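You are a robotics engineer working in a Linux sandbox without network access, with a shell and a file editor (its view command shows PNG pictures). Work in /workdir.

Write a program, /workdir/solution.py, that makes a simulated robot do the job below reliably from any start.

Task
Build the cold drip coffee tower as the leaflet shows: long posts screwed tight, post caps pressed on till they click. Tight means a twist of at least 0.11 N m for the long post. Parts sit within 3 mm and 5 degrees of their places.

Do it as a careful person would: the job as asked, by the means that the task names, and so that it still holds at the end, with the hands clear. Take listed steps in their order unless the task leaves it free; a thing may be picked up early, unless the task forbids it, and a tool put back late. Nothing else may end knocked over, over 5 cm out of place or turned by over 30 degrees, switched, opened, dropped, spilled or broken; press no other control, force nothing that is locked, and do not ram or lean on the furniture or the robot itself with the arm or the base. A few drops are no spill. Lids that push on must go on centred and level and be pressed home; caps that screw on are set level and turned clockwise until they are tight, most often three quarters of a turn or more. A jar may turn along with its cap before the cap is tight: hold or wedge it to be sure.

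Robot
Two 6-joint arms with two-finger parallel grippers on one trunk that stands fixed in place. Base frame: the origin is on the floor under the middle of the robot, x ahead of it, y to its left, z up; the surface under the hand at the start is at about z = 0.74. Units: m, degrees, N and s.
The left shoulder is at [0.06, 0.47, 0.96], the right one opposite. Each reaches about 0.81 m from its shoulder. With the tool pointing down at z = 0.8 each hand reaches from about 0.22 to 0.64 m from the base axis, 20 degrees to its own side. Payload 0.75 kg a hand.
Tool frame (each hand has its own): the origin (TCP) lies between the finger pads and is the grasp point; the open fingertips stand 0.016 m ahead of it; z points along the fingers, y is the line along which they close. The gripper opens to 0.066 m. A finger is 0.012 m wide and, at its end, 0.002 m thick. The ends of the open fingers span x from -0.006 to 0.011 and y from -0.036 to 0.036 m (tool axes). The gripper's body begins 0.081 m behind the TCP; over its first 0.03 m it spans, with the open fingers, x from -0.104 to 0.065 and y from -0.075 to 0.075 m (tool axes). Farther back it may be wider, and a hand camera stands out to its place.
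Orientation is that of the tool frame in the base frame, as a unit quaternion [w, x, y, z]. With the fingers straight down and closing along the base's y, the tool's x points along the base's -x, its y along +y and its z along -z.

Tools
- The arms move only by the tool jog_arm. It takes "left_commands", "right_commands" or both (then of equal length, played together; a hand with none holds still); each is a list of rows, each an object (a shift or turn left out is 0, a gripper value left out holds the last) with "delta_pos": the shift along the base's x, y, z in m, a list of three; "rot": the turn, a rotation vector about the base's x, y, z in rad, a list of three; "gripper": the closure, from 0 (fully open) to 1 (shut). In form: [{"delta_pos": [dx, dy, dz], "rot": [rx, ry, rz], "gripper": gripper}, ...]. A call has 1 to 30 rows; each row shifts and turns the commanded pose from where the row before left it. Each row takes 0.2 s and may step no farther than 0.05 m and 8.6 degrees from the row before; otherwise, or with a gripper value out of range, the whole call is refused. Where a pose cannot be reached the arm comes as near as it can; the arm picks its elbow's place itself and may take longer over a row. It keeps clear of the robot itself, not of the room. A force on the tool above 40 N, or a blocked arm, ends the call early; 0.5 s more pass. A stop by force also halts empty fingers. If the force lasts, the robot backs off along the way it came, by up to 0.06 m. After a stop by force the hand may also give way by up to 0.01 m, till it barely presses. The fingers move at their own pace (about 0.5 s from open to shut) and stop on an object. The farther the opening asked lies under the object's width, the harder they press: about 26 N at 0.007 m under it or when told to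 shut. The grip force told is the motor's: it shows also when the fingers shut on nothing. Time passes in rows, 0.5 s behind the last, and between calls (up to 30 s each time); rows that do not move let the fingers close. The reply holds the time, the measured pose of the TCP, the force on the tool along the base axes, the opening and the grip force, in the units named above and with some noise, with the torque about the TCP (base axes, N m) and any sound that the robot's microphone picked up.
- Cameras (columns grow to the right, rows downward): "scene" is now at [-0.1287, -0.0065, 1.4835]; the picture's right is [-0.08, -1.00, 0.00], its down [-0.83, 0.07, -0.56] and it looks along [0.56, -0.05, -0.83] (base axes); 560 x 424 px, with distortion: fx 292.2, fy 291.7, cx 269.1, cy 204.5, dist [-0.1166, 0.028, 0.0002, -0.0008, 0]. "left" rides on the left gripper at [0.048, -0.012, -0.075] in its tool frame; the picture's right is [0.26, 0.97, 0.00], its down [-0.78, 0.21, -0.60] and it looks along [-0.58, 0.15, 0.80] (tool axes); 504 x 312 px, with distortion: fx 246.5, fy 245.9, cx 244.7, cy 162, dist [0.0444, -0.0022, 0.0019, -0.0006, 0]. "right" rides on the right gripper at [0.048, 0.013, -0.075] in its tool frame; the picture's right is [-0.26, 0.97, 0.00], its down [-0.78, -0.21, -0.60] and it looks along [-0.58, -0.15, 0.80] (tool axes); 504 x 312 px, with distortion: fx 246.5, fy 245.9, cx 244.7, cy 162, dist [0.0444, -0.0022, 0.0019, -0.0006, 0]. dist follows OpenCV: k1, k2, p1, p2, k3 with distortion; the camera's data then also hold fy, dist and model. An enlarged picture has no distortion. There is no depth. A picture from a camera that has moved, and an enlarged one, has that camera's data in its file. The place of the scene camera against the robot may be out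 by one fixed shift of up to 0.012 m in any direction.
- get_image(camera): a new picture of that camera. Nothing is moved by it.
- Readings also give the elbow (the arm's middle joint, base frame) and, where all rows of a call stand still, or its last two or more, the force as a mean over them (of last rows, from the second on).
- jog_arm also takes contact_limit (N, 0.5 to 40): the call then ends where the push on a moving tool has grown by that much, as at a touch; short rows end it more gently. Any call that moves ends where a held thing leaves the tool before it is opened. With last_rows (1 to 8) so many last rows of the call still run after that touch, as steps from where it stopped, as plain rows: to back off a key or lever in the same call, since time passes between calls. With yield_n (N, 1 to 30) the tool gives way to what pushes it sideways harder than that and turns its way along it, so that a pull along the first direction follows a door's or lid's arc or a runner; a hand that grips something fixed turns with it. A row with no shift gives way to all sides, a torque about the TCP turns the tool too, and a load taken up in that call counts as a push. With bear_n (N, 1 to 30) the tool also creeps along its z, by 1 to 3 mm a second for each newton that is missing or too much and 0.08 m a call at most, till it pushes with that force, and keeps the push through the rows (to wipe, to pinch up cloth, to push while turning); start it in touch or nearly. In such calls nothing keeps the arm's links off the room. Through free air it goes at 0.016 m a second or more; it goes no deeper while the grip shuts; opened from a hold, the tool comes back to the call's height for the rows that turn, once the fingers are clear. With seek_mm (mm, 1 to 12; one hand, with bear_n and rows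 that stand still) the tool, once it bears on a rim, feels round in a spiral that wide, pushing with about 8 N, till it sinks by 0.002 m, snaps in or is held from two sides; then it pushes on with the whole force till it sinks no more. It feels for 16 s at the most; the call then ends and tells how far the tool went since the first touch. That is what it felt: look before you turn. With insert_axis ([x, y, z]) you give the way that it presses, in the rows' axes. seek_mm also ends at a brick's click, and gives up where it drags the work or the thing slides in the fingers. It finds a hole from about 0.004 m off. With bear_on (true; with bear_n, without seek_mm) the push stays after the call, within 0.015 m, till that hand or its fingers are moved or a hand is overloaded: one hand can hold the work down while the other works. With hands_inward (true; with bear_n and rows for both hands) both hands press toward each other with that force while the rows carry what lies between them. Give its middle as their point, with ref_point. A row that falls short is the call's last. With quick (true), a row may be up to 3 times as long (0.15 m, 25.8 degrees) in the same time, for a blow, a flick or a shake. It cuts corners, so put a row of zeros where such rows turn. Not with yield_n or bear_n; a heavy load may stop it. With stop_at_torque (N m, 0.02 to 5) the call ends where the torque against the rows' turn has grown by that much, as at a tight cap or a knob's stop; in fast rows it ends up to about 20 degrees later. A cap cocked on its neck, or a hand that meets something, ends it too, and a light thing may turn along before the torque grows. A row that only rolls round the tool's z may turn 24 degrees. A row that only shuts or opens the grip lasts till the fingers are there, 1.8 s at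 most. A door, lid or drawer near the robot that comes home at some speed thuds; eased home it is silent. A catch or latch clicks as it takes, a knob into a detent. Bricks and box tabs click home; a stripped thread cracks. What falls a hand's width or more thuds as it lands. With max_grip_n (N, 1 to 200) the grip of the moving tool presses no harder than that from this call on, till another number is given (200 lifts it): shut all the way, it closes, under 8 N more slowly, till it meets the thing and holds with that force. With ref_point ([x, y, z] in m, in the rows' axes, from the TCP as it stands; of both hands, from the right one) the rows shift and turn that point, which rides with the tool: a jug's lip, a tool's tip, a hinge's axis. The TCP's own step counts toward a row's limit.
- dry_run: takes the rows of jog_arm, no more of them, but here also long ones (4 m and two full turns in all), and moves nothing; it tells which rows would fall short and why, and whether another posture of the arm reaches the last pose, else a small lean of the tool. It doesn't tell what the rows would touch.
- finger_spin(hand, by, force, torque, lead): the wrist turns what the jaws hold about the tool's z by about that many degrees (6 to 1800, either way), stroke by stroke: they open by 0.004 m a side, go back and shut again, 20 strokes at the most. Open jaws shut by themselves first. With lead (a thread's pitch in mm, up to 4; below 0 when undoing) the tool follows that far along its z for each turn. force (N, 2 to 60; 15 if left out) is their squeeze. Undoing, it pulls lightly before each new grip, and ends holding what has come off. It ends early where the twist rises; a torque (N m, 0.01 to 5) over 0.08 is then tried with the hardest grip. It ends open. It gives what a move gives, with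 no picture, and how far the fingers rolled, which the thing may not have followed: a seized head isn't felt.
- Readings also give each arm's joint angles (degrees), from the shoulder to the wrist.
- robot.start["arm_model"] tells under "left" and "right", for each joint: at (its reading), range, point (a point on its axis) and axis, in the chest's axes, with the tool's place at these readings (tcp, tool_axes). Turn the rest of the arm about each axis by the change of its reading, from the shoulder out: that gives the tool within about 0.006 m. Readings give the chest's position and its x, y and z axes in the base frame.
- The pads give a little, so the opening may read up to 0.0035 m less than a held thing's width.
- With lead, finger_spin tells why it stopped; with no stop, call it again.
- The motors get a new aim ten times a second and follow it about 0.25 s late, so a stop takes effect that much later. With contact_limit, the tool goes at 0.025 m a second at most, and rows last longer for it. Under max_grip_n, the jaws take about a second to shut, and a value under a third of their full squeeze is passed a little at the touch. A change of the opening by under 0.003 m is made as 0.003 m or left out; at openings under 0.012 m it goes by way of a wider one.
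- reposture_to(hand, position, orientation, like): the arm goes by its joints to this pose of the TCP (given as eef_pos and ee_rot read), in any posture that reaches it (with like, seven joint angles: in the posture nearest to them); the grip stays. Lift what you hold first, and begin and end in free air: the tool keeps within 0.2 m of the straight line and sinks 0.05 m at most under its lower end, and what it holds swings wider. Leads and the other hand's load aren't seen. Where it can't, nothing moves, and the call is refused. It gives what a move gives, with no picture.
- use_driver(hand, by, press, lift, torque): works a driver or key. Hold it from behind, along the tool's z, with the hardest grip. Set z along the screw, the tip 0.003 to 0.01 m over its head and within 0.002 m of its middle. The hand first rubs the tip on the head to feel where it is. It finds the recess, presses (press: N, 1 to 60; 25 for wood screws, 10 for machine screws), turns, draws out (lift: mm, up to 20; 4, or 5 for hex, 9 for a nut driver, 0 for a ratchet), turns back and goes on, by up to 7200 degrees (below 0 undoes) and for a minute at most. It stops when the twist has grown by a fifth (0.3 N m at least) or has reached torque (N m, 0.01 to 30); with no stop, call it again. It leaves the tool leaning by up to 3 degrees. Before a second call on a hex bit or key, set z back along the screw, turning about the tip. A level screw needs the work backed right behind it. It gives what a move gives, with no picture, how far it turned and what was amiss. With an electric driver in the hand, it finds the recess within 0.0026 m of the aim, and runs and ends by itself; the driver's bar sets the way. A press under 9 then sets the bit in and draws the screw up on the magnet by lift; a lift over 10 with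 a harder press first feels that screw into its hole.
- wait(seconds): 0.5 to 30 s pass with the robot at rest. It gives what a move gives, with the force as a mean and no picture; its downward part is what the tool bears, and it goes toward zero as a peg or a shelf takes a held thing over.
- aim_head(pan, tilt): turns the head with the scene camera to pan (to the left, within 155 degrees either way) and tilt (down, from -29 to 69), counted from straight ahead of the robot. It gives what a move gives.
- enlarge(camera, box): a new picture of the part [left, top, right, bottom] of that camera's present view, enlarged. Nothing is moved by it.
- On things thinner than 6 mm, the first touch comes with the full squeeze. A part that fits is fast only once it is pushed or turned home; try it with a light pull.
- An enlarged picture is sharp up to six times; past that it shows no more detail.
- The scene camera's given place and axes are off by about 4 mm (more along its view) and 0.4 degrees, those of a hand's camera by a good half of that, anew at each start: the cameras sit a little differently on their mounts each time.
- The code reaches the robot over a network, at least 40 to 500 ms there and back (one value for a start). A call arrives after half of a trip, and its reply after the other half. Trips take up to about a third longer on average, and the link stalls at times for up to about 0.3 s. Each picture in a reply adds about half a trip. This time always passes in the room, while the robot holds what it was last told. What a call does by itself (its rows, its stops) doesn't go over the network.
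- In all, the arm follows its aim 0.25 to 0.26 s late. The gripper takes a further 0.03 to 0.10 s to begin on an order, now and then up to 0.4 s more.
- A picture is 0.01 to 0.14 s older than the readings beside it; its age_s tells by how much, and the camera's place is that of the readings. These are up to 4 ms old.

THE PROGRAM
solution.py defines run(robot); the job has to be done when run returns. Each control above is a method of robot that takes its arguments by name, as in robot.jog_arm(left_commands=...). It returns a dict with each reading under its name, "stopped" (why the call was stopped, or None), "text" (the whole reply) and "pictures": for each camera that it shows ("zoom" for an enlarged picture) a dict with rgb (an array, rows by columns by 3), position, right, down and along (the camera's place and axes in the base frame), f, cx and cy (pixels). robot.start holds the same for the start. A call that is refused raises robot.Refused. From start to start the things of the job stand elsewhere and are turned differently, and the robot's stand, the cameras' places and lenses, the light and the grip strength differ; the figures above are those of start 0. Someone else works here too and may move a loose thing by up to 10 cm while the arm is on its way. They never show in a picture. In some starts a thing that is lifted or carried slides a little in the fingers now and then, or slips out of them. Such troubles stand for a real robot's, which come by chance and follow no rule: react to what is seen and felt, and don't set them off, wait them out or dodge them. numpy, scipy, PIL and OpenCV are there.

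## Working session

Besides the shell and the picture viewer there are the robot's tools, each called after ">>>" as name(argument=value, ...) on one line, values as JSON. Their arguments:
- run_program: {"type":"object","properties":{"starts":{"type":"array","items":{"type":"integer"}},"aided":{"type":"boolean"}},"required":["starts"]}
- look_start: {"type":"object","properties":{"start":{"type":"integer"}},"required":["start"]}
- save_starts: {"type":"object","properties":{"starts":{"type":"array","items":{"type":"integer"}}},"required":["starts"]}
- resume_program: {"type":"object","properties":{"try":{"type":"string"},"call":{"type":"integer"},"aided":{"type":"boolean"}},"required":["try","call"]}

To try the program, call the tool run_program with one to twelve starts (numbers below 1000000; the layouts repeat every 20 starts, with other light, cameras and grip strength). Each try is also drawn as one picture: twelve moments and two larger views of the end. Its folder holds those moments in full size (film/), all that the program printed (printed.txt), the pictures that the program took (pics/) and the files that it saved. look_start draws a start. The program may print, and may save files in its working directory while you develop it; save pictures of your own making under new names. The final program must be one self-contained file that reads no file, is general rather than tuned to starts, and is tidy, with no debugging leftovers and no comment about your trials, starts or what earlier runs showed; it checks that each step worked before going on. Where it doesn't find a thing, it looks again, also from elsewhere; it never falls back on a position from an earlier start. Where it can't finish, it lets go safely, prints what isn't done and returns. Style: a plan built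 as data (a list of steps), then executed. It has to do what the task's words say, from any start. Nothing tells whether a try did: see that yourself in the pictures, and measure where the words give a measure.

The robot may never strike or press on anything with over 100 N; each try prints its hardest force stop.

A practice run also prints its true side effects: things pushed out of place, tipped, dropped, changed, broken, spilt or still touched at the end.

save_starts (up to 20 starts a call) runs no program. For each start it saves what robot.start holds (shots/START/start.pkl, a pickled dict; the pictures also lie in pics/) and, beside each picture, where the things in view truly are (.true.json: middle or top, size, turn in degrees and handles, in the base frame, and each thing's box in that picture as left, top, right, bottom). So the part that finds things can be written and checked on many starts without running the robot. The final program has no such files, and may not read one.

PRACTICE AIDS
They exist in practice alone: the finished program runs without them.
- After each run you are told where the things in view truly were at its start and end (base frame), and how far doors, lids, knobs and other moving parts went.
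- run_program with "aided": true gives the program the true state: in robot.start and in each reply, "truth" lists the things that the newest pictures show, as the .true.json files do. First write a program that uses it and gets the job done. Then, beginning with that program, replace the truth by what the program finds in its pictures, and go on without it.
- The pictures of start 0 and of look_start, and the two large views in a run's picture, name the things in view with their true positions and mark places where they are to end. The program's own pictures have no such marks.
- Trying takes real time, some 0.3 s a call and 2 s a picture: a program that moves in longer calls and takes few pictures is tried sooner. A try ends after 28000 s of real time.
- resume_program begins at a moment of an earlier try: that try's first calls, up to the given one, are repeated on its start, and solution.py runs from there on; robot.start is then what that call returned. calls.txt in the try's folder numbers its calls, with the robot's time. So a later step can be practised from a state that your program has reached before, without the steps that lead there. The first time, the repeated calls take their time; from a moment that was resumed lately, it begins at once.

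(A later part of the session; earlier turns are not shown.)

```bash
cd /workdir; cat src/e_search.py src/f_planning.py
```

```text
# ---------------------------------------------------------------- finding parts

MAT_AREA = np.array([[x, y, 0.008] for x in (-0.52, 0.52) for y in (-0.19, 0.29)])
LEAFLET_LEAN = 62.5 * DEG
TINT_TOLERANCE = np.array([0.55, 0.17, 0.3])


def floor_under(world, points, kinds=("mat",)):
    """The height of the table, or of the highest board of these kinds, under each point."""
    height = np.full(points.shape[:-1], TABLE_TOP + world.table.local[2, 3])
    for board in world.parts:
        if board.kind in kinds and board.carrier not in SIDES:
            where, (length, width, _, top) = world.where(board), np.array(board.shape.slab) * MM
            over = np.all(abs((points - where[:3, 3])[..., :2] @ where[:2, :2]) < [length, width], axis=-1)
            height[over] = np.maximum(height[over], where[2, 3] + top)
    return height


def fallen_poses(shape):
    """The ways other than upright in which a round part can lie, each with its middle over the origin."""
    profile = np.array([[sign * r, z] for _, _, r, *ends in shape.tubes for z in ends for sign in (1, -1)])
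    hull, poses = ConvexHull(profile), []
    for (a, b), (outward, upward, offset) in zip(profile[hull.simplices], hull.equations):
        share = ([0, 0.45 * shape.height] - a) @ (b - a) / ((b - a) @ (b - a))
        if outward > -1e-6 and upward > -0.999 and 0 < share < 1 and norm(b - a) >= 12:
            rest = pose(-UP * offset * MM) @ about(1, np.arctan2(outward, -upward))
            poses.append(shifted(rest, -apply(rest, shape.middle) * [1, 1, 0]))
    return poses


def resting_poses(shape, fallen, step):
    """The poses, over the origin, in which to look for a part."""
    turn = 1.4 * step / shape.size
    if shape.slab:
        return [] if fallen else [about(2, a) for a in np.arange(0, np.pi, turn)]
    return [about(2, a) @ rest for rest in (fallen_poses(shape) if fallen else [np.eye(4)])
            for a in (np.arange(0, 2 * np.pi, turn) if abs(rest[2, 2]) < 0.999 else [0])]


def unexplained_edges(world, picture, camera, shrink):
    """The picture's edge maps without the outlines of the known parts."""
    maps = picture.edge_map(shrink)
    explained = np.zeros(maps.shape[1:], np.uint8)
    for part in world.parts:
        outline = visible_outline(picture, part.shape, inverse(camera) @ world.where(part))
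        for x, y in (outline.pixels / shrink + 0.5).astype(int).tolist():
            cv2.circle(explained, (x, y), 2, 1, -1)
    return np.where(explained, np.minimum(maps, 0.02), maps)


def likely_poses(world, picture, shape, fallen, corners):
    """Tries the part's outline all over the area between the corners. Gives the best poses and the grid's step."""
    camera = world.camera(picture)[0]
    step = 2 * MM + 0.07 * np.sqrt(shape.radius * shape.size)
    low, high = corners.min(axis=0), corners.max(axis=0)
    places = np.stack(np.meshgrid(*[np.arange(low[k], high[k], step) for k in (0, 1)], [0.0]), -1).reshape(-1, 3)
    places[:, 2] = floor_under(world, places, ("mat",) if shape.slab else ("mat", "base", "shelf"))
    seen = apply(inverse(camera), places)
    shown = (seen[:, 2] > 0.05) & picture.shows(picture.pixels(seen))
    places, seen = places[shown], seen[shown]
    if not len(places):
        return [], step
    shrink = int(np.clip(0.6 * step * picture.focal / np.median(seen[:, 2]), 1, 12) + 0.5)
    maps = unexplained_edges(world, picture, camera, shrink)
    cells = np.unique(np.floor(seen[:, :2] / seen[:, 2:] / 0.22), axis=0, return_inverse=True)[1].ravel()
    trials = []
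    for rest in resting_poses(shape, fallen, step):
        for cell in range(cells.max() + 1):
            members = np.flatnonzero(cells == cell)
            where = inverse(camera) @ shifted(rest, places[members].mean(axis=0))
            outline = visible_outline(picture, shape, where)
            if len(outline.points) >= 14:
                few = slice(None, None, 1 + len(outline.points) // 70)
                points = seen[members, None] + apply(rest, outline.points[few]) @ camera[:3, :3]
                score = picture.match(picture.pixels(points), outline.normals[few], shrink, maps)
                trials += [(score[k], shifted(rest, places[members[k]])) for k in np.argsort(-score)[:12]]
    trials.sort(key=lambda trial: -trial[0])
    solids = [(part.shape, inverse(world.where(part))) for part in world.parts if part.kind not in ("mat", "peg")]
    best = []
    for _, where in trials[:600]:
        middle = apply(where, shape.middle[None])
        apart = all(norm(where[:2] - other[:2]) @ [1, 1] > 0.8 or norm((where - other)[:3, 3]) > 3 * step for other in best)
        if apart and all(solid.distance(apply(into, middle))[0] > 5 * MM for solid, into in solids):
            best.append(where)
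            if len(best) == 10:
                break
    return best, step


def tint_of(world, picture, shape, where):
    """The colour of a part at this pose in the camera's frame, against that of the mat."""
    mat, camera = world.of_kind("mat")[0], world.camera(picture)[0]
    spots = np.array([[x, y, 0.008] for x in np.linspace(-0.35, 0.35, 29) for y in np.linspace(-0.12, 0.12, 11)])
    colours = []
    for points in (apply(where, shape.middle + 0.6 * (shape.skin() - shape.middle)),
                   apply(inverse(camera) @ world.where(mat), spots)):
        pixels = picture.pixels(points)
        pixels = pixels[picture.shows(pixels) & (points[:, 2] > 0.02)]
        if len(pixels) < 12:
            return None
        colours.append(np.median(picture.sample(pixels[None])[0], axis=0) + 5)
    red, green, blue = np.log(colours[0] / colours[1])
    return np.array([(red + green + blue) / 3, red - green, blue - green])


def plausible(world, picture, part, fit, least_share):
    """Whether enough of the fitted part shows, and it has the right colour and stands clear of the known ones."""
    eye = inverse(fit.where)[:3, 3]
    whole = np.sum(~part.shape.hides(part.shape.outline(eye)[0], eye))
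    if fit.support < 0.72 or fit.count < max(24, least_share * whole):
        return False
    points = apply(world.camera(picture)[0] @ fit.where, part.shape.skin())
    clear = all(np.mean(other.shape.distance(apply(inverse(world.where(other)), points)) < -2.5 * MM) < 0.3
                for other in world.parts if other is not part and other.kind not in ("mat", "peg"))
    tint = tint_of(world, picture, part.shape, fit.where)
    trace("tint", part.kind, tint, clear, fit.support, fit.count)
    return clear and (tint is None or np.all(abs(tint - part.shape.tint) < TINT_TOLERANCE))


def settled(world, part, where, step):
    """A guess (pose, covariance) for a part that rests near this pose. Across the edge of the mat it may lean."""
    points, middle = apply(where, part.shape.skin()), apply(where, part.shape.middle)
    uneven = np.ptp(floor_under(world, middle + 1.2 * (points - middle))) > 2 * MM and part.kind != "base"
    if uneven:
        x, y, _ = (points - middle).T
        roll, pitch, rise = linprog([0, 0, 1], -np.c_[y, -x, np.ones(len(x))], points[:, 2] - floor_under(world, points),
                                    bounds=[(-0.25, 0.25), (-0.25, 0.25), (None, None)]).x
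        where = pose(middle + UP * rise, [roll, pitch, 0]) @ pose(-middle) @ where
    upright = tilt(where) < 0.3
    lean = 4 if uneven or not upright else 0.3
    turn = 0.1 if upright and not part.shape.slab else np.degrees(step / part.shape.size)
    return where, level_spread(part.shape, where, (lean, lean, turn), (step / MM, step / MM, 3 if uneven else 0.6))


def find(world, picture, part, corners, fallen=False, hints=()):
    """Looks for a part at the hinted poses and in the area between the corners, and learns its pose if it is there."""
    part.found, found = False, []
    poses, step = likely_poses(world, picture, part.shape, fallen, corners)
    guesses = [(settled(world, part, where, step), 0.5) for where in poses]
    guesses += [((where, level_spread(part.shape, where, 2, (1.5, 1.5, 4))), 0.2) for where in hints]
    before = part.local, part.carrier, world.cov.copy()
    for guess, least_share in guesses:
        world.restart(part, *guess)
        fit = fit_part(world, picture, part)
        if fit and fit.good and plausible(world, picture, part, fit, least_share):
            found.append(((fit.support - 0.5) * fit.count ** 0.5, guess))
    part.local, part.carrier, world.cov = before
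    part.found = False
    if found:
        world.restart(part, *max(found, key=lambda option: option[0])[1])
        observe(world, picture, [part])
    return part.found


def find_board(world, picture, part):
    """Finds the mat as a grey field, or the leaflet as a white one, that does not go on beyond its rim."""
    red, green, blue = np.moveaxis(picture.smooth + 5, -1, 0)
    warmth = np.log(red / blue)
    half = np.array([*part.shape.slab[:2], np.inf]) * MM
    if part.kind == "mat":
        shade = green / np.median(green[warmth > np.percentile(warmth, 85)])
        field = np.clip(2 - warmth / 0.14, 0, 1) * np.clip(shade / 0.12 - 3.3, 0, 1) * (shade < 1.3)
        rest, distances = np.eye(4), np.arange(0.28, 0.6, 0.008)
    else:
        field = np.clip(blue / np.percentile(blue, 98) / 0.2 - 3.3, 0, 1)
        rest, distances = about(0, LEAFLET_LEAN) @ pose([0, half[1], 0]), np.arange(0.45, 0.85, 0.008)
    rim = part.shape.edge_points[:len(part.shape.edge_points) // 2:2]
    bands = np.vstack([rim * (1 + offset * MM / half) for offset in (-30, -8, 8, 20)])
    into_camera = inverse(world.camera(picture)[0])
    places = np.array([[x, y, TABLE_TOP] for x in distances for y in np.arange(-0.4, 0.4, 0.008)])
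    best = -np.inf, None
    for turn in np.arange(-116, -63, 2) * DEG:
        pixels = picture.pixels(apply(into_camera, places[:, None] + apply(about(2, turn) @ rest, bands)))
        values = cv2.remap(field.astype(np.float32), pixels.astype(np.float32), None, cv2.INTER_LINEAR)
        inner, outer = values.reshape(len(places), 2, -1).mean(axis=2).T
        contrast = np.where(inner > 0.4, inner - 3 * outer, -np.inf)
        if contrast.max() > best[0]:
            best = contrast.max(), pose(places[contrast.argmax()], UP * turn) @ rest
    trace("board", part.kind, best[0], field)
    if best[1] is not None:
        lean = 0.1 if part.kind == "mat" else 1
        world.restart(part, best[1], level_spread(part.shape, best[1], (lean, lean, 1.5), (6, 6, 0.3)))
        observe(world, picture, [part])


# ---------------------------------------------------------------- grasps and paths

LEAST_ROOM = 3 * MM
HEADINGS = np.arange(24) * 15 * DEG
LEANS = np.array([0, 10, 20, 30, 40, 50, 60, 75, 90, 110, 130]) * DEG
LIFT = 0.035
RELAY_COST = 5.0


class Obstacles:
    """The things that stand in the room now, apart from the ignored ones, and further (shape, pose) pairs."""

    def __init__(self, world, ignored=(), further=()):
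        self.world = world
        self.things = [(part.shape, world.where(part)) for part in world.parts
                       if part.kind != "mat" and part.carrier not in SIDES and part not in ignored] + list(further)

    def room(self, points, far=0.04):
        """The distance of each point from the nearest thing, at most far."""
        flat = points.reshape(-1, 3)
        room = np.full(len(flat), far)
        low, high = flat.min(axis=0), flat.max(axis=0)
        for shape, where in self.things:
            middle = apply(where, shape.middle)
            if norm(middle - np.clip(middle, low, high)) < shape.size + far:
                near = np.flatnonzero(np.einsum("ij,ij->i", flat - middle, flat - middle) < (shape.size + far) ** 2)
                room[near] = np.minimum(room[near], shape.distance(apply(inverse(where), flat[near])))
        return room.reshape(points.shape[:-1])

    def room_for(self, tools, points, grazing=False):
        """For each tool pose, the least room around these points of the tool frame.

        With grazing, the fingertips may come close to the floor."""
        placed = points @ tools[:, :3, :3].transpose(0, 2, 1) + tools[:, None, :3, 3]
        floor = (placed[..., 2] - floor_under(self.world, placed)) * np.where(grazing & (points[:, 2] > -0.01), 8, 1)
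        return np.minimum(self.room(placed), floor).min(axis=1)


def above_floor(world, part):
    """The part's pose, raised where the estimate has it sunk into the floor."""
    where = world.where(part)
    skin = apply(where, part.shape.skin())
    return shifted(where, UP * max((floor_under(world, skin) - skin[:, 2]).max(), 0))


def opening_for(shape):
    return min(FULL_OPENING, (shape.grip[1] + np.clip(0.8 * shape.grip[1], 12, 18)) * MM)


def grasp_pose(shape, lean):
    """The tool's pose in the frame of a part that it holds with this lean. Thin parts are held across by the tips."""
    height, ahead = shape.grip[0] + abs(np.sin(2 * lean)), PAD_AHEAD
    if abs(lean) > 45 * DEG and shape.waist:
        height, ahead = shape.waist, 12 * MM if shape.grip[1] < 30 else PAD_AHEAD
    return pose(UP * height * MM) @ about(1, np.pi - lean) @ pose(-UP * ahead)


def grips_for(shape):
    """The ways to hold a part: (side, grasp)."""
    leans = [lean for lean in np.r_[LEANS, -LEANS[1:]] if shape.waist or abs(lean) < 55 * DEG]
    grasps = [grasp_pose(shape, lean) for lean in leans]
    points = hand_points(opening_for(shape))
    return [(side, grasp) for grasp in grasps if shape.distance(apply(grasp, points)).min() > MM for side in SIDES]


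def stand_off(shape):
    """How far the tool goes back along its z to be clear of the part."""
    return max(shape.height - shape.grip[0] + 30, 50) * MM


def turns_of(shape):
    """The turns about its own z that leave a part looking the same."""
    return np.array([about(2, a) for a in (HEADINGS[::12] if shape.slab else HEADINGS)])


def strain(side, tools):
    """What it costs the arm to hold these tool poses; infinite where it cannot."""
    q = joints_for(side, tools)
    degrees = q / DEG
    cost = ((np.maximum(55 - degrees[..., 2], 0) / 18) ** 2 + (np.maximum(35 - degrees[..., 4], 0) / 12) ** 2
            + (degrees[..., 3] / 70) ** 2 + (degrees[..., 5] / 130) ** 4)
    return np.where(within_limits(q), cost, np.inf)


def holding_cost(side, shape, tools):
    """The arm's strain, and a price for leaning the tool."""
    lean = np.arccos(np.clip(-tools[..., 2, 2], -1, 1))
    return np.where(lean < 80 * DEG, strain(side, tools) + (lean / ((40 if shape.slab else 55) * DEG)) ** 2, np.inf)


def best_stance(obstacles, side, shape, where, grasp, rise):
    """The cheapest tool pose for holding a part at this place with this grasp: (cost, pose).

    The hand must be able to come in along its z, and to carry the part straight up by rise."""
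    tools = where @ turns_of(shape) @ grasp
    backed = [tools @ pose(-UP * stand_off(shape) * share) for share in (0.4, 1)]
    lifted = shifted(tools, UP * rise)
    cost = ((holding_cost(side, shape, tools) + holding_cost(side, shape, lifted)) / 2
            + np.where(strain(side, backed[1]) < np.inf, 0, np.inf))
    points = hand_points(opening_for(shape))
    best = np.inf, None
    for k in np.argsort(cost):
        if cost[k] >= best[0]:
            break
        room = obstacles.room_for(np.array([tools[k], backed[0][k], backed[1][k], lifted[k]]), points, True).min()
        total = cost[k] + (max(16 * MM - room, 0) / (6 * MM)) ** 2
        if room > LEAST_ROOM and total < best[0]:
            best = total, tools[k]
    return best


def within_reach(side, tool):
    """Joint angles for the tool pose, drawn in towards the shoulder where the arm's reach asks for that."""
    wrist = tool[:3, 3] - tool[:3, 2] * HAND - SHOULDER[side]
    reach = np.sqrt(max(0.59 ** 2 - wrist[2] ** 2, 0.01))
    drawn_in = shifted(tool, -wrist * [1, 1, 0] * max(1 - reach / norm(wrist[:2]), 0))
    return np.clip(joints_for(side, drawn_in), JOINT_LOW, JOINT_HIGH)


def interpolate(side, corners, step, turn):
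    """Joint angles along straight lines through the corners, at most a step and a turn of the tool apart."""
    path = [corners[0]]
    for a, b in zip(corners, corners[1:]):
        tools = [forward(side, a + (b - a) * share)[0] for share in np.linspace(0, 1, 7)]
        size = max(max(norm(m[:3, 3] - n[:3, 3]) / step, norm(rotation_vector(m[:3, :3] @ n[:3, :3].T)) / turn)
                   for m, n in zip(tools, tools[1:]))
        count = max(int(np.ceil(6 * size)), 1)
        path += [a + (b - a) * (k + 1) / count for k in range(count)]
    return path


def plan_path(world, side, goal):
    """Joint angles, one a row, of a clear way from where the arm is to the goal angles; slow where it is narrow."""
    obstacles, start = Obstacles(world), world.joints[side]
    points, held = hand_points(world.gap[side]), world.held_by(side)
    if held:
        points = np.vstack([points, apply(held.local, held.shape.skin())])

    def room_along(path):
        tools = np.array([world.correction(side, q)[0] @ forward(side, q)[0] for q in path])
        forearms = np.array([np.linspace(*links(side, q)[1:], 8) for q in path])
        return np.minimum(obstacles.room_for(tools, points), obstacles.room(forearms, far=0.08).min(axis=1) - 0.038)

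    def corners(vias):
        return [start, *[within_reach(side, via) for via in vias], goal]

    def rated(vias):
        room = room_along(interpolate(side, corners(vias), 15 * MM, 6 * DEG))
        lacking = max(min(LEAST_ROOM, room[0] - MM, room[-1] - MM) - room.min(), 0)
        return lacking, len(room) + ((np.maximum(30 * MM - room, 0) / (5 * MM)) ** 2).sum(), room.min(), vias

    def price(way):
        return way[1] + (2000 + 300 * way[0] / MM) * (way[0] > 0)

    ends = [forward(side, q)[0] for q in (start, goal)]
    ways = [rated([])]
    for extra in (0.01, 0.04, 0.09, 0.15, 0.22, 0.3):
        if ways[-1][2] < 30 * MM:
            top = max(end[2, 3] for end in ends) + extra
            ways.append(rated([shifted(end, UP * (top - end[2, 3])) for end in ends]))
    best, chance = min(ways, key=price), np.random.default_rng(0)
    fair = min(*room_along([start, goal]), 15 * MM) - MM
    for trial in range(200):
        if best[2] >= fair or (trial >= 50 and best[0] == 0):
            break
        vias = list(best[3] or ends)
        vias[trial % 2] = shifted(vias[trial % 2], chance.normal(0, 0.02 + 0.02 * (trial % 3), 3))
        best = min(best, rated(vias), key=price)
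    if best[0] > 0:
        raise Setback(f"no clear way for the {side} arm")
    path = interpolate(side, corners(best[3]), 10 * MM, 1.85 * DEG)
    room, rows, k = room_along(path), [start], 0
    while k < len(path) - 1:
        k = min(k + int(np.clip(room[k:k + 5].min() / (7 * MM), 1, 4)), len(path) - 1)
        rows.append(path[k])
    return rows


@dataclass
class Leg:
    """One carry: the hand, its pose in the part's frame as it takes it, and the part's pose as it is put down."""
    cost: float
    part: Part
    side: str
    grasp: np.ndarray
    end: np.ndarray
    relay: bool


def relay_spots(obstacles, shape, rests, groups):
    """A few clear spots on the mat, with a price for crowding, that suit some grip from each of the groups."""
    world = obstacles.world
    mat, half = world.where(world.of_kind("mat")[0]), np.array(SHAPES["mat"].slab[:2]) * MM - 12 * MM
    step = 0.02 if len(rests) < 7 else 0.04
    places = apply(mat, np.array([[x, y, 0] for x in np.arange(-half[0], half[0], step)
                                  for y in np.arange(-half[1], half[1], step)]))
    places[:, 2] = floor_under(world, places)
    spots = np.array([shifted(rest, place) for place in places for rest in rests])
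    points = shape.skin() @ spots[:, :3, :3].transpose(0, 2, 1) + spots[:, None, :3, 3]
    room = obstacles.room(points).min(axis=1)
    usable = np.all(abs(apply(inverse(mat), points)[..., :2]) < half, axis=(1, 2)) & (room > 12 * MM)
    spots, crowding = spots[usable], (np.maximum(35 * MM - room[usable], 0) / (14 * MM)) ** 2
    turned = spots[:, None] @ turns_of(shape)[::1 if shape.slab else 2]
    guess = crowding + sum(np.min([holding_cost(side, shape, turned @ grasp).min(axis=1, initial=np.inf)
                                   for side, grasp in group], axis=0) for group in groups)
    chosen = []
    for k in np.argsort(guess):
        if guess[k] < np.inf and len(chosen) < 12 and all(norm(spots[k] - other).sum() > 0.035 for other, _ in chosen):
            chosen.append((spots[k], crowding[k]))
    return chosen


def plan_leg(world, part, goal, rise, shunned, later=None):
    """The first carry of the cheapest way to bring a part to its goal, maybe by way of spots on the mat.

    shunned are earlier legs that went wrong. With later, a list of (shape, pose) that will stand in the room
    by the time the part is needed, the part is only put aside."""
    shape, start = part.shape, above_floor(world, part)
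    now, then = Obstacles(world, [part]), Obstacles(world, [part], later or ())
    grips = grips_for(shape)
    dislike = np.array([1.0 * (grasp[2, 2] > -0.7) + sum(
        2.0 for leg in shunned if leg.part is part and leg.side == side and norm(leg.grasp[2] - grasp[2]) < 0.25)
        for side, grasp in grips])

    def stances(obstacles, where, height):
        return [best_stance(obstacles, side, shape, where, grasp, height) for side, grasp in grips]

    def as_held(side, grasp):
        tools = start @ turns_of(shape) @ grasp
        misfit = norm((tools - world.where(side))[:, :3, :3].reshape(-1, 9))
        return (0.0 if side == part.carrier and misfit.min() < 0.33 else np.inf), tools[misfit.argmin()]

    takes = [as_held(*grip) for grip in grips] if part.carrier in SIDES else stances(now, start, LIFT)
    places, tolls = [takes, stances(then, goal, rise)], [np.inf, 0.0]
    groups = [[grip for grip, (cost, _) in zip(grips, place) if cost < np.inf] for place in places]
    groups[1] = groups[1] or (grips if later is not None else [])
    upright = [about(2, a) for a in (HEADINGS[:12:2] if shape.slab else [0])]
    lying = [about(2, a) @ rest for rest in ([] if shape.slab else fallen_poses(shape))
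             if abs(rest[2, 2]) < 0.3 for a in HEADINGS[::2]]
    across = [(side, grasp) for side, grasp in grips if 0.2 < -grasp[2, 2] < 0.6]
    searches = [([], RELAY_COST + 3), ([(upright, groups)], 25)]
    if lying and across and tilt(start) > 0.5:
        searches.append(([(lying, [groups[0], across]), (upright, [across, groups[1]])], 0))
    if not all(groups):
        return None
    for relays, enough in searches:
        for rests, suited in relays:
            for spot, crowding in relay_spots(then, shape, rests, suited):
                places.append(stances(then, spot, LIFT))
                tolls.append(RELAY_COST + crowding)
        holds = np.array([[cost for cost, _ in place] for place in places]) + dislike
        carries = (holds[:, None] + holds).min(axis=2) + tolls
        onward = np.r_[np.inf, 0, np.full(len(places) - 2, np.inf if later is None else 60)]
        for _ in range(2):
            onward[2:] = np.minimum(onward, (carries + onward).min(axis=1))[2:]
        total = carries[0] + onward
        total[1] = total[1] if later is None else np.inf
        if total.min() < enough:
            break
    if total.min() == np.inf:
        return None
    there = total.argmin()
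    grip = (holds[0] + holds[there]).argmin()
    grasp = inverse(start) @ takes[grip][1]
    return Leg(total.min(), part, grips[grip][0], grasp, places[there][grip][1] @ inverse(grasp), there != 1)
```

```bash
cd /workdir; cat src/g_motion.py; cat dev/devtools.py
```

```text
# ---------------------------------------------------------------- driving the robot

STIFFNESS = np.array([130.0, 190.0, 190.0, 45.0, 90.0, 40.0])
STIR = 0.06 * DEG


def joint_lead(side, q, ways):
    """How far the joints' commands must lead them when they last moved these ways (-1 to 1)."""
    reach = norm((links(side, q)[2] - SHOULDER[side])[:2])
    friction = np.array([0.07, 1.4 * reach, 0.38, 0.16, 0.2, 0.04])
    return (ways * friction + [0, -1.2 * reach, 0.3, 0, -0.8, 0]) * DEG


def read_pose(reply, side):
    w, *axis = reply[side + "_ee_rot"]
    angle = 2 * np.arctan2(norm(axis), w)
    return pose(reply[side + "_eef_pos"], np.array(axis) / norm(axis) * angle)


def read_joints(reply, side):
    angles = np.array(reply[side + "_joint angles"])[[0, 1, 3, 4, 5, 6]] * DEG
    return angles * ([-1, 1, 1, -1, 1, -1] if side == "left" else 1)


class Rig:
    """The robot and what it knows. aim is each arm's commanded pose, ways how each joint last moved."""

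    def __init__(self, robot):
        self.robot, self.world = robot, World()
        self.lenses, self.clicks = robot.start["pictures"], 0
        self.note(robot.start)
        self.mount = {side: inverse(self.world.reading[side]) @ camera_pose(self.lenses[side]) for side in SIDES}
        self.ways = {side: np.zeros(6) for side in SIDES}
        self.aim = {}
        for side in SIDES:
            self.rest_aim(side)
        robot.aim_head(pan=0, tilt=54)
        self.scene_pose = self.take("scene").given

    def note(self, reply):
        for side in SIDES:
            self.world.note_arm(side, read_pose(reply, side), read_joints(reply, side), reply[side + "_finger_gap"])
        self.reply = reply
        self.clicks += any(sound in str(reply.get("heard")) for sound in ("snap", "click"))
        return reply

    def send(self, side, aims, closure=None, **options):
        """Plays commanded poses, one a row. Gives why the robot stopped early, or None."""
        rows = []
        for aim in aims:
            last = self.aim[side]
            shift, turn = aim[:3, 3] - last[:3, 3], rotation_vector(aim[:3, :3] @ last[:3, :3].T)
            count = int(max(norm(shift) / 0.049, norm(turn) / (8.5 * DEG))) + 1
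            rows += [{"delta_pos": (shift / count).tolist(), "rot": (turn / count).tolist()} for _ in range(count)]
            self.aim[side] = aim
        if closure is not None:
            rows[0]["gripper"] = closure
        return self.jog(side, rows, **options)

    def jog(self, side, rows, **options):
        for first in range(0, len(rows), 30):
            reply = self.note(self.robot.jog_arm(**{side + "_commands": rows[first:first + 30]}, **options))
            if reply["stopped"]:
                self.rest_aim(side)
                return reply["stopped"]
        return None

    def rest_aim(self, side):
        """Takes the arm to be at rest and free, so that its command is its reading plus the friction lag."""
        self.aim[side] = self.command(side, joints_for(side, self.world.reading[side]))

    def command(self, side, q):
        return forward(side, q + joint_lead(side, q, self.ways[side]))[0]

    def follow(self, side, path, free=True):
        """Moves through joint angles, leading each joint by its friction so that it ends where it should."""
        at = joints_for(side, self.world.reading[side])
        aims = []
        for q in path:
            moves = abs(q - at) > STIR
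            self.ways[side] = np.where(moves, np.sign(q - at), self.ways[side])
            at = np.where(moves, q, at)
            aims.append(self.command(side, q))
        stopped = self.send(side, aims + aims[-1:])
        trace("follow", self, side, path)
        if free:
            self.rest_aim(side)
        if stopped:
            raise Setback(f"the {side} arm was stopped: {stopped}")

    def angles(self, side, tool):
        """The joint readings at which the tool truly has this pose."""
        q = joints_for(side, self.world.reading_for(side, tool))
        if q[2] < ELBOW_OFFSET + 3 * DEG or abs(q[5]) > 174.5 * DEG:
            raise Setback(f"a pose is out of reach of the {side} arm")
        return q

    def travel(self, side, tool):
        """Goes to a tool pose by a way that is clear of all known things."""
        *path, goal = plan_path(self.world, side, self.angles(side, tool))
        self.follow(side, path[1:] + [path[-1] + (goal - path[-1]) * share for share in (0.55, 0.85, 1)])

    def slide(self, side, tool, step=10 * MM, free=True):
        """Goes to a tool pose along a straight line."""
        start = self.world.where(side)
        away = to_twist(inverse(start) @ tool)
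        count = int(max(norm(away[3:]) / step, norm(away[:3]) / (4 * DEG))) + 1
        self.follow(side, [self.angles(side, between(start, tool, (k + 1) / count)) for k in range(count)], free)

    def home_in(self, side, tool, point=np.zeros(3), sideways=0.5 * MM, upright=1.5 * MM, tries=4):
        """Corrects the tool's pose until a point of the tool frame is this near to where it should be."""
        for _ in range(tries):
            off = apply(self.world.where(side), point) - apply(tool, point)
            if norm(off[:2]) < sideways and abs(off[2]) < upright:
                return
            self.slide(side, tool)

    def push(self, side, force, point=np.zeros(3), rows=2):
        """Makes a point of the tool frame, which touches something, push on it with this force."""
        q = joints_for(side, self.world.reading[side])
        tool, twists = forward(side, q)
        bend = (twists[3:].T + np.cross(twists[:3].T, apply(tool, point))) @ force / STIFFNESS
        self.ways[side] = np.where(abs(bend) > STIR / 2, np.sign(bend), 0)
        last, aim = self.aim[side], self.command(side, q + bend)
        return self.send(side, [between(last, aim, (k + 1) / rows) for k in range(rows)])

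    def roll(self, side, angle, step, **options):
        """Turns the last joint alone, to this angle."""
        start = self.aim[side]
        turn = angle - joints_for(side, start)[5]
        count = int(abs(turn) / step) + 1
        row = {"rot": (start[:3, 2] * turn / count).tolist()}
        self.aim[side] = start @ about(2, turn)
        return self.jog(side, [row] * count, **options)

    def twist_felt(self, side):
        """The torque that opposes the roll of the tool, with the joint's friction in it."""
        return -self.world.reading[side][:3, 2] @ self.reply[side + "_torque"]

    def set_fingers(self, side, gap):
        if abs(self.world.gap[side] - gap) > 2.5 * MM:
            self.send(side, [self.aim[side]] * 2, closure=float(1 - gap / FULL_OPENING))
        return self.world.gap[side]

    def park(self, side):
        tool = tool_at(SHOULDER[side] + [0.25, 0, 0.15])
        if norm(self.world.where(side)[:3, 3] - tool[:3, 3]) > 0.04:
            self.travel(side, tool)

    def camera_now(self, camera):
        if camera == "scene":
            return self.scene_pose @ from_twist(self.world.state[self.world.camera_error[camera]])
        return self.world.where(camera) @ self.mount[camera]

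    def take(self, camera, middle=0, zoom=1):
        """An enlarged picture around a pixel of the camera's plain view."""
        size = np.array(PICTURE_SIZE[camera])
        corner = np.clip(middle - size / zoom / 2, 0, size - size / zoom)
        box = [int(round(v)) for v in np.r_[corner, corner + size / zoom]]
        data = self.robot.enlarge(camera=camera, box=box)["pictures"]["zoom"]
        self.world.renew(self.world.shake, spread(0.04, 0.1))
        return Picture(camera, data["rgb"], camera_pose(data), data["f"], (data["cx"], data["cy"]))

    def plain_pixels(self, camera, points):
        lens = self.lenses[camera]
        seen = apply(inverse(self.camera_now(camera)), points)
        rays = np.clip(seen[:, :2] / np.maximum(seen[:, 2:], 0.01), -1.2, 1.2)
        square = (rays ** 2).sum(axis=1, keepdims=True)
        k1, k2 = lens.get("dist", (0, 0))[:2]
        return lens["f"] * rays * (1 + k1 * square + k2 * square ** 2) + [lens["cx"], lens["cy"]]

    def overview(self, corners):
        """One sharp picture of the area between these corners, put together from enlarged pictures."""
        focal, tile = 1400.0, np.array([520, 380])
        seen = apply(inverse(self.scene_pose), corners)
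        rays = seen[:, :2] / seen[:, 2:]
        counts = np.round(np.ptp(rays, axis=0) * focal / tile + 0.2).astype(int)
        centre = counts * tile / 2 - focal * (rays.min(axis=0) + rays.max(axis=0)) / 2
        size = tuple((counts * tile).tolist())
        rgb, painted = np.zeros((*size[::-1], 3), np.float32), np.zeros(size[::-1], bool)
        for middle in tile * (np.array(list(np.ndindex(*counts))) + 0.5):
            point = apply(self.camera_now("scene"), np.r_[(middle - centre) / focal, 1])
            piece = self.take("scene", self.plain_pixels("scene", point[None])[0], focal / self.lenses["scene"]["f"])
            scale = focal / piece.focal
            onto = np.c_[np.eye(2) * scale, centre - scale * piece.centre]
            layer = cv2.warpAffine(piece.rgb + np.float32(1), onto, size, flags=cv2.INTER_CUBIC,
                                   borderMode=cv2.BORDER_REPLICATE).clip(1)
            inside = cv2.warpAffine(np.ones(piece.rgb.shape[:2], np.float32), onto, size) > 0.999
            if (inside & painted).any():
                layer *= np.median(rgb[inside & painted] / layer[inside & painted], axis=0)
            rgb[~painted] = layer[~painted]
            painted |= inside
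        return Picture("scene", rgb, self.scene_pose, focal, centre)

    def look(self, camera, subjects, border=20):
        """Takes a picture framed on these parts and learns from it. Gives {part: fit} for those that should show."""
        world = self.world
        size = np.array(PICTURE_SIZE[camera])
        points = np.vstack([apply(world.where(part), part.shape.skin()) for part in subjects])
        pixels = np.clip(self.plain_pixels(camera, points), 0, size)
        low, high = pixels.min(axis=0), pixels.max(axis=0)
        zoom = np.clip((size / (high - low + 2 * border)).min(), *((4.5, 6) if camera == "scene" else (1, 2.5)))
        picture = self.take(camera, (low + high) / 2, zoom)
        fits = observe(world, picture, subjects if camera == "scene" else [part for part in world.parts if part.shape.tint])
        trace("look", self, picture, subjects)
        return fits

    def sees(self, side, part, others=(), both=False):
        """Looks at a part with the hand's camera, and also from the head if that does not settle it.

        True if it is where it should be, False if it is not, None if too little of it shows to tell."""
        fits = []
        for camera in (side, "scene"):
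            if both or not any(fit.good for fit in fits):
                fits += filter(None, [self.look(camera, [part, *others], 20 if both else 40).get(part)])
        return True if any(fit.good for fit in fits) else False if any(fit.bad for fit in fits) else None


# ======== dev only
import pickle, time, threading, os, sys, traceback, types
np.set_printoptions(precision=2,suppress=True,linewidth=220)
KIND={'drip tower base':'base','small carafe':'carafe','tower shelf':'shelf','wooden lid':'lid','post cap':'cap','grey drying mat':'mat','coffee tower leaflet':'leaflet'}
U=np.repeat([DEG,MM],3)
_L=[]; _REC=[]; _OFF=[0]
os.makedirs('ov',exist_ok=True); os.makedirs('ck',exist_ok=True)
_LOG=open('log.txt','w',buffering=1)
def _n(): return len(_CALLS)+_OFF[0]
def log(*a): print('[%d %.0f]'%(_n(),_T[0]),*a,file=_LOG)
_CALLS=[]; _T=[0]
class _P(pickle.Pickler):
    def persistent_id(s,o):
        if isinstance(o,Spy): return 'robot'
        if isinstance(o,(type,types.FunctionType)) and _G.get(o.__name__) is o: return o.__name__
class _Q(pickle.Unpickler):
    def persistent_load(s,n): return s.robot if n=='robot' else _G[n]
def trace(what,*a):
    if what=='fit': _L.append(a[1:])
    elif what in('tint','board'): pass
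    elif what=='look':
        rig,pic,subj=a; w=rig.world
        im=np.clip(pic.rgb,0,255).astype(np.uint8); big=im.shape[1]>600
        if big: cv2.imwrite('ov/%03d_raw.png'%_n(),im[:,:,::-1])
        last=list({id(x[0]):x for x in _L if x[0].found}.values()) if big or len(_L)>20 else list(_L)
        for part,fit,bl,mv in last:
            for x,y in visible_outline(pic,part.shape,fit.where,bl).pixels: cv2.circle(im,(int(x*16),int(y*16)),10,(0,255,0) if fit.good else (255,0,0),-1,cv2.LINE_AA,4)
        cv2.imwrite('ov/%03d.jpg'%_n(),im[:,:,::-1],[cv2.IMWRITE_JPEG_QUALITY,85])
        log('look',pic.camera,int(pic.focal),' '.join('%s%s%s:%.2f/%d/%.1f'%('MOVED ' if mv else '' if f.good else '!','*' if p in subj else '',p.kind.replace(' ','')[:6],f.support,f.count,f.surprise) for p,f,bl,mv in last))
        _REC.append(dict(call=_n(),camera=pic.camera,given=pic.given,focal=pic.focal,centre=pic.centre,joints=dict(w.joints),reading=dict(w.reading),gap=dict(w.gap),cam=w.camera(pic)[0],
            parts=[(p.kind,w.where(p),p.carrier if p.carrier in SIDES else None) for p in w.parts],fits=[(w.parts.index(p) if p in w.parts else -1,f.where,f.support,f.count,f.good) for p,f,bl,mv in last]))
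        _L.clear()
    elif what=='follow':
        rig,side,path=a; r=rig.world.reading[side]; q=joints_for(side,r); want=forward(side,path[-1])[0]
        log('  move',side,len(path),'q',np.round(q/DEG).astype(int),'dq',(q-path[-1])/DEG,'dp',np.round((r-want)[:3,3]/MM,1),'w',''.join('-0+'[int(v)+1] for v in rig.ways[side]),'F',np.round(rig.reply[side+'_wrist_force']).astype(int),rig.reply['stopped'] or '')
    elif what=='SURVEY':
        job=a[0]; w=job.world
        log('SURVEY lost',[p.kind for p in w.stock if not p.found],'tower',len(job.tower),' | '.join('%s %s'%(p.kind[:7],np.round(apply(w.where(p),p.shape.middle)/MM).astype(int))+(' t%d'%(tilt(w.where(p))/DEG) if tilt(w.where(p))>.06 else '') for p in [job.base]+job.kit if p.found and (p is job.base or p not in job.tower.values())))
    elif what=='LEG':
        job,leg=a; w=job.world; t=w.where(leg.part)@leg.grasp; e=leg.end@leg.grasp
        log('LEG',leg.part.kind,leg.side,'RELAY' if leg.relay else '','cost %.1f'%leg.cost,'grasp lean %.0f'%(np.arccos(np.clip(-leg.grasp[2,2],-1,1))/DEG),'from',np.round(w.where(leg.part)[:3,3]/MM),np.round(joints_for(leg.side,t)/DEG),'to',np.round(leg.end[:3,3]/MM),np.round(joints_for(leg.side,e)/DEG))
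    elif what=='STEP':
        job,step=a; log('STEP',step,'cpu %.0f'%time.process_time())
        with open('ck/%d.pkl'%_n(),'wb') as f:
            reply=job.rig.reply; job.rig.reply={k:v for k,v in reply.items() if k!='pictures'}
            lenses=job.rig.lenses; job.rig.lenses={c:{k:v for k,v in d.items() if k!='rgb'} for c,d in lenses.items()}
            _P(f).dump(job); job.rig.reply=reply; job.rig.lenses=lenses
        if str(step)==_G.get('STOP_AT'): raise SystemExit
    else: log(what,*a)
class Spy:
    def __init__(s,r): s._r=r; s.start=r.start; s.Refused=r.Refused; s.truth=r.start.get('truth')
    def __getattr__(s,n):
        f=getattr(s._r,n)
        def g(**k):
            r=f(**k); _T[0]=r.get('time_s',_T[0])
            if r.get('truth'): s.truth=r['truth']
            _CALLS.append((n,k,{a:b for a,b in r.items() if a!='pictures'}))
            if n not in('jog_arm','enlarge','get_image') or r.get('stopped') or 'heard' in r or len(k)>1 and n=='jog_arm': log('CALL',n,{a:b for a,b in k.items() if 'commands' not in a},' | '.join(l for l in r['text'].split('\n') if not l.startswith(('left_','right_','chest','head pan','time_s','truth'))))
            return r
        return g
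def truth_of(rig,part):
    c=apply(rig.world.where(part),part.shape.middle)
    ts=[t for t in (rig.robot.truth or []) if KIND.get(t['name'],t['name'])==part.kind and 'centre' in t]
    if not ts: return None
    t=min(ts,key=lambda t:norm(c-t['centre'])); return '%s true %s tilt %s yaw %s est-true %s tilt %.1f'%(part.kind,t['centre'],t.get('tilt'),t.get('yaw'),np.round((c-t['centre'])/MM,1),tilt(rig.world.where(part))/DEG)
def calib(w):
    for h in SIDES: log(h,w.state[w.arm_error[h]]/DEG,'cam',w.state[w.camera_error[h]]/U,'+-',np.sqrt(np.diag(w.cov))[w.camera_error[h]]/U)
    log('scene',w.state[w.camera_error['scene']]/U,'table',to_twist(w.table.local)/U)
_G=globals(); _run=run; _init=Job.__init__
if _G.get('CKPT'):
    def _resume(job,robot):
        import io,base64,zlib
        q=_Q(io.BytesIO(zlib.decompress(base64.b64decode(CKPT)))); q.robot=robot; job.__dict__.update(q.load().__dict__); _OFF[0]=CKCALL
        log('resumed; pose differences',[np.round((read_pose(robot.start,h)-job.world.reading[h])[:3,3]/MM,1) for h in SIDES] if 'left_eef_pos' in robot.start else list(robot.start))
    Job.__init__=_resume
def run(robot):
    def dump(): pickle.dump(dict(calls=_CALLS,rec=_REC,off=_OFF[0]),open('rec.pkl','wb'))
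    def bark():
        print('WATCHDOG',flush=True)
        for f in sys._current_frames().values(): traceback.print_stack(f,file=sys.stdout)
        sys.stdout.flush(); dump(); os._exit(3)
    cv2.setNumThreads(1)
    t=threading.Timer(int(_G.get('DOG',6000)),bark); t.daemon=True; t.start(); t0=time.time()
    try: _run(Spy(robot))
    except SystemExit: pass
    except Exception: traceback.print_exc(file=_LOG); print(traceback.format_exc()[-600:])
    finally: t.cancel(); dump(); log('end real %.0f cpu %.0f'%(time.time()-t0,time.process_time()))
```

```bash
cd /workdir; cat src/h_skills.py
```

```text
# ---------------------------------------------------------------- skills

TIGHT = 0.125


def nearest_arm(point):
    return min(SIDES, key=lambda side: norm(point - SHOULDER[side]))


def aim_camera(rig, side, point, lean, roll):
    """Brings the hand to where its camera sees the point above the fingertips. False if there is no room."""
    heading = np.arctan2(*(point - SHOULDER[side])[1::-1])
    tool = tool_at(np.zeros(3), heading, lean * DEG) @ about(2, roll * DEG)
    tool = shifted(tool, point - apply(tool @ rig.mount[side], np.array([0, -0.1, 0.24])))
    if strain(side, tool) > 6 or Obstacles(rig.world).room_for(tool[None], hand_points(FULL_OPENING))[0] < 0.025:
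        return False
    rig.park(OTHER[side])
    rig.travel(side, tool)
    return True


def calibrate(rig, side, base):
    """Looks at the parts from several sides, which shows the errors of the arm and of its camera."""
    world = rig.world
    large = [part for part in world.parts if part.shape.tint and part.shape.size > 0.035]
    large.sort(key=lambda part: norm(world.where(part)[:3, 3] - world.where(base)[:3, 3]))
    for lean, roll in ((10, 0), (30, 0), (15, 70), (30, 160), (15, -70), (-10, 0)):
        for part in large:
            if aim_camera(rig, side, apply(world.where(part), part.shape.middle), lean, roll):
                rig.look(side, [part], border=45)
                break


def sweep(rig, lost, hints):
    """Looks for lost parts with the hands' cameras, all over the mat and around it."""
    world = rig.world
    mat = world.where(world.of_kind("mat")[0])
    for point in apply(mat, np.array([[x, y, 0.008] for x in (0, 0.2, -0.2, 0.42, -0.42) for y in (0.12, -0.07)])):
        side = nearest_arm(point)
        for views in (((30, 160), (30, -160), (40, 90), (40, -90)), ((20, 80), (20, -80), (10, 0))):
            if all(part.found for part in lost):
                return
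            if any(aim_camera(rig, side, point, *view) for view in views):
                picture = rig.take(side, rig.plain_pixels(side, point[None])[0], 1.45)
                observe(world, picture, [part for part in world.parts if part.shape.tint])
                for fallen in (False, True):
                    for part in lost:
                        if not part.found:
                            find(world, picture, part, apply(mat, MAT_AREA), fallen, hints(part))
                trace("look", rig, picture, lost)
                break


def holds(rig, side, part):
    return -5 < rig.world.gap[side] / MM - part.shape.grip[1] < 2.5


def close_on(rig, side, part):
    rig.set_fingers(side, 0)
    if not holds(rig, side, part):
        raise Setback(f"the fingers did not close on the {part.kind}")


def reach_for(rig, side, part, grasp):
    """Brings the open fingers round the part, checking on the way that it is still there."""
    world = rig.world
    planned, back = world.where(part), stand_off(part.shape)

    def tool(distance):
        return world.where(part) @ grasp @ pose(-UP * distance)

    def check(seen):
        if not seen or norm((world.where(part) - planned)[:3, 3]) > 0.018:
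            raise Setback(f"the {part.kind} is not where it was")

    rig.park(OTHER[side])
    rig.travel(side, tool(back))
    rig.set_fingers(side, opening_for(part.shape))
    check(rig.sees(side, part))
    rig.slide(side, tool(back - 10 * MM))
    rig.slide(side, tool(7 * MM))
    check(rig.sees(side, part) is not False)
    rig.slide(side, tool(0), step=2 * MM)


def pick_up(rig, side, part, grasp):
    world = rig.world
    reach_for(rig, side, part, grasp)
    rig.home_in(side, world.where(part) @ grasp, sideways=0.8 * MM, upright=1.2 * MM, tries=2)
    close_on(rig, side, part)
    world.hand_over(part, side)
    world.loosen(part, grip_spread(part, (0.7, 0.3, 1), (0.3, 1, 0.3)))
    rig.look(side, [part], 40)
    hand = world.where(side)
    rig.slide(side, shifted(hand, UP * 14 * MM), step=3 * MM)
    rig.slide(side, shifted(hand, UP * LIFT))
    check_hold(rig, side, part)


def check_hold(rig, side, part, others=()):
    """Makes sure that the part is still in the hand, and finds how it sits there."""
    if not holds(rig, side, part):
        raise Setback(f"the {part.kind} has slipped out")
    if not rig.sees(side, part, others, both=True):
        rig.world.loosen(part, grip_spread(part, (1, 12, 1), (5, 0.3, 8)))
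        if not rig.sees(side, part, others, both=True):
            raise Setback(f"the {part.kind} does not show in the hand")


def wiggle(rig, side, tool, radius):
    """Feels around a tool pose in a spiral, with the waist and the wrist alone."""
    q = rig.angles(side, tool)
    here, twists = forward(side, q)
    point = apply(here, rig.world.held_by(side).local[:3, 3])
    moves = (twists[3:] + np.cross(twists[:3].T, point).T)[:2, [0, 4]]
    path = []
    for k in range(1, 25):
        offset = radius * min(0.25 + k / 20, 1) * np.array([np.cos(k * np.pi / 4), np.sin(k * np.pi / 4)])
        path.append(q.copy())
        path[-1][[0, 4]] += np.linalg.lstsq(moves, offset, rcond=0.2)[0]
    rig.follow(side, path + [q], free=False)


def lower_into(rig, side, part, seat, depth, around):
    """Lowers the held part into its seat. seat() is its pose there, depth how far it goes in."""
    world = rig.world

    def tool(height):
        return shifted(seat(), UP * height) @ inverse(part.local)

    def height():
        return (world.where(part) - seat())[2, 3]

    rig.travel(side, tool(depth + 20 * MM))
    check_hold(rig, side, part, around)
    rig.slide(side, tool(depth + 9 * MM), step=4 * MM)
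    for _ in range(3):
        check_hold(rig, side, part, around)
        for above in (6, 3):
            rig.slide(side, tool(depth + above * MM), step=2 * MM)
        rig.home_in(side, tool(depth + 2.5 * MM), part.local[:3, 3], upright=2.5 * MM, tries=3)
        trace("aligned", to_twist(inverse(seat()) @ world.where(part)) / U)
        for stage in [depth - sunk for sunk in (8 * MM, 20 * MM, 40 * MM) if sunk < depth] + [-5 * MM]:
            rig.slide(side, tool(stage), step=2 * MM, free=False)
            trace("stage", round(stage / MM), to_twist(inverse(seat()) @ world.where(part)) / U)
            if height() > (min(stage + 8 * MM, depth - 3 * MM) if stage > 0 else 1.8 * MM):
                wiggle(rig, side, tool(stage), 2.5 * MM)
                trace("wiggled", to_twist(inverse(seat()) @ world.where(part)) / U)
            if height() > (depth - 3 * MM if stage > 0 else 2.5 * MM):
                break
        else:
            return
        rig.slide(side, tool(depth + 9 * MM), step=3 * MM)
    raise Setback(f"the {part.kind} does not go into its place")


def set_down(rig, side, part, where):
    """Puts the held part on the mat and takes the hand away."""
    world = rig.world

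    def tool(height):
        return shifted(where, UP * height) @ inverse(part.local)

    rig.travel(side, tool(LIFT))
    rig.sees(side, part, both=True)
    rig.slide(side, tool(8 * MM), step=5 * MM)
    rig.slide(side, tool(-3 * MM), step=2 * MM, free=False)
    let_go(rig, side, part, world.table)
    world.tie(part, None, where, level_spread(part.shape, where, (0.5, 0.5, 90), (90, 90, 0.7)))
    rig.look(side, [part], 40)


def relax(rig, side):
    """Takes the push off the arm, so that it stays where it is when the fingers open."""
    rig.ways[side][:] = 0
    rig.send(side, [rig.command(side, joints_for(side, rig.world.reading[side]))])


def release(rig, side, part):
    relax(rig, side)
    rig.set_fingers(side, opening_for(part.shape))
    rig.rest_aim(side)


def back_off(rig, side, distance):
    rig.slide(side, rig.world.where(side) @ pose(-UP * distance))


def let_go(rig, side, part, carrier):
    """Leaves the held part on its new carrier and draws the hand back."""
    relax(rig, side)
    rig.world.hand_over(part, carrier)
    rig.world.loosen(part, level_spread(part.shape, rig.world.where(part), 1.5, (1.2, 1.2, 2.2)))
    release(rig, side, part)
    back_off(rig, side, stand_off(part.shape))


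def grasp_among(world, side, part, shape, where, leans):
    """The best grasp, in the part's frame, on a piece of it that has this shape and pose."""
    obstacles = Obstacles(world, [part])
    cost, tool = min((best_stance(obstacles, side, shape, where, grasp_pose(shape, lean), 0) for lean in leans),
                     key=lambda stance: stance[0])
    if cost == np.inf:
        raise Setback(f"the {part.kind} cannot be reached")
    return inverse(world.where(part)) @ tool


def drag(rig, side, base, handle, grasp, shift):
    """Draws the base along the mat by a stud or a post."""
    world = rig.world
    reach_for(rig, side, handle, grasp)
    rig.home_in(side, world.where(handle) @ grasp, sideways=0.8 * MM, upright=1.2 * MM, tries=2)
    close_on(rig, side, handle)
    start, way, moved = world.where(side), shift / norm(shift), np.zeros(3)
    world.loosen(base, level_spread(base.shape, base.local, (0, 0, 6), (10, 10, 0)))
    for ahead in np.arange(8 * MM, norm(shift) + 35 * MM, 8 * MM):
        if moved @ way > norm(shift) - 3 * MM or ahead - moved @ way > 35 * MM:
            break
        rig.slide(side, shifted(start, way * ahead), step=2 * MM, free=False)
        base.local = shifted(base.local, -moved)
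        moved = (world.where(side) - start)[:3, 3] * [1, 1, 0]
        base.local = shifted(base.local, moved)
        trace("drag", ahead / MM, moved / MM, rig.reply[side + "_wrist_force"], world.gap[side])
    release(rig, side, handle)
    back_off(rig, side, stand_off(handle.shape))


def screw_in(rig, post, base):
    """Turns the post with the wrist, stroke by stroke, until its thread holds more than the torque asked for."""
    world = rig.world
    side = nearest_arm(world.where(post)[:3, 3])
    grasp = grasp_among(world, side, post, post.shape, world.where(post), LEANS[:4])
    reach_for(rig, side, post, grasp)

    def upright():
        on_axis = pose(apply(world.where(post), UP * 0.062)) @ about(1, np.pi)
        return on_axis @ about(2, rotation_vector(inverse(on_axis) @ world.where(side))[2])

    def mean_twist(step):
        felt = []
        for _ in range(5):
            rig.roll(side, joints_for(side, rig.aim[side])[5] + step, 8 * DEG)
            felt.append(rig.twist_felt(side))
        trace("felt", np.round(felt, 2))
        return np.mean(felt[1:])

    rig.slide(side, upright())
    first_roll, friction, tight = world.joints[side][5], None, False
    for _ in range(8):
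        rig.roll(side, -166 * DEG, 23 * DEG)
        friction = mean_twist(1.2 * DEG) if friction is None else friction
        if not rig.sees(side, post, [base]):
            raise Setback("the post is out of sight")
        trace("stroke", to_twist(inverse(upright()) @ world.where(side)) / U, to_twist(post.local)[3:] / MM, norm((world.where(post)[:3, 3] - SHOULDER[side])[:2]))
        rig.home_in(side, upright(), sideways=0.6 * MM, upright=3 * MM, tries=3)
        close_on(rig, side, post)
        rig.push(side, -UP * 3)
        if rig.roll(side, 135 * DEG, 11 * DEG, stop_at_torque=0.1):
            rig.push(side, -UP * 3)
            tight = mean_twist(6 * DEG) - friction > TIGHT
        release(rig, side, post)
        world.loosen(post, spread((0.3, 0.3, 0), (0.2, 0.2, 1)))
        rig.look("scene", [post, base])
        if tight:
            break
    rig.roll(side, first_roll, 23 * DEG)
    rig.slide(side, world.where(post) @ grasp)
    back_off(rig, side, stand_off(post.shape))
    if not tight:
        raise Setback("the post does not get tight")


def press_on(rig, part, forces):
    """Presses on the top of a part with shut fingers, harder and harder, and stops at a click."""
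    world = rig.world
    obstacles, points = Obstacles(world, [part]), hand_points(0)

    def tip(lean):
        return np.array([6 * MM * np.sign(lean), 0, 16 * MM])

    def tool(heading, lean, height):
        return tool_at(apply(world.where(part), UP * (part.shape.height * MM + height)), heading, lean) @ pose(-tip(lean))

    options = []
    for side, heading, lean in product(SIDES, HEADINGS, LEANS[:6]):
        tools = np.array([tool(heading, lean, height) for height in (0, 0.03)])
        cost = strain(side, tools).mean() + (lean / (30 * DEG)) ** 2
        if cost < np.inf and obstacles.room_for(tools, points).min() > 8 * MM:
            options.append((cost, side, heading, lean))
    if not options:
        raise Setback(f"the {part.kind} cannot be reached for pressing")
    _, side, heading, lean = min(options)
    rig.park(OTHER[side])
    rig.travel(side, tool(heading, lean, 0.03))
    rig.sees(side, part, both=True)
    rig.set_fingers(side, 0)
    for height in (0.012, 0.005):
        rig.slide(side, tool(heading, lean, height), step=3 * MM)
    rig.home_in(side, tool(heading, lean, 0.003), tip(lean), sideways=0.8 * MM, upright=2.5 * MM, tries=3)
    clicks = rig.clicks
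    rig.slide(side, tool(heading, lean, -0.002), step=2 * MM, free=False)
    off = np.zeros(3)
    for force in forces:
        stopped = rig.push(side, -UP * force - off * [1, 1, 0] / MM, tip(lean), rows=3)
        off = apply(world.where(side), tip(lean)) - apply(tool(heading, lean, 0), tip(lean))
        trace("press", force, round(lean / DEG), (apply(world.where(side), tip(lean)) - apply(world.where(part), UP * part.shape.height * MM)) / MM, rig.reply[side + "_wrist_force"], truth_of(rig, part))
        if stopped or rig.clicks > clicks or norm(off[:2]) > 3.5 * MM:
            break
    rig.push(side, np.zeros(3), tip(lean), rows=4)
    rig.slide(side, shifted(world.where(side), UP * 0.03), step=5 * MM)
    rig.set_fingers(side, opening_for(part.shape))
    world.loosen(part, spread(1, (0.5, 0.5, 3)))
    return side
```

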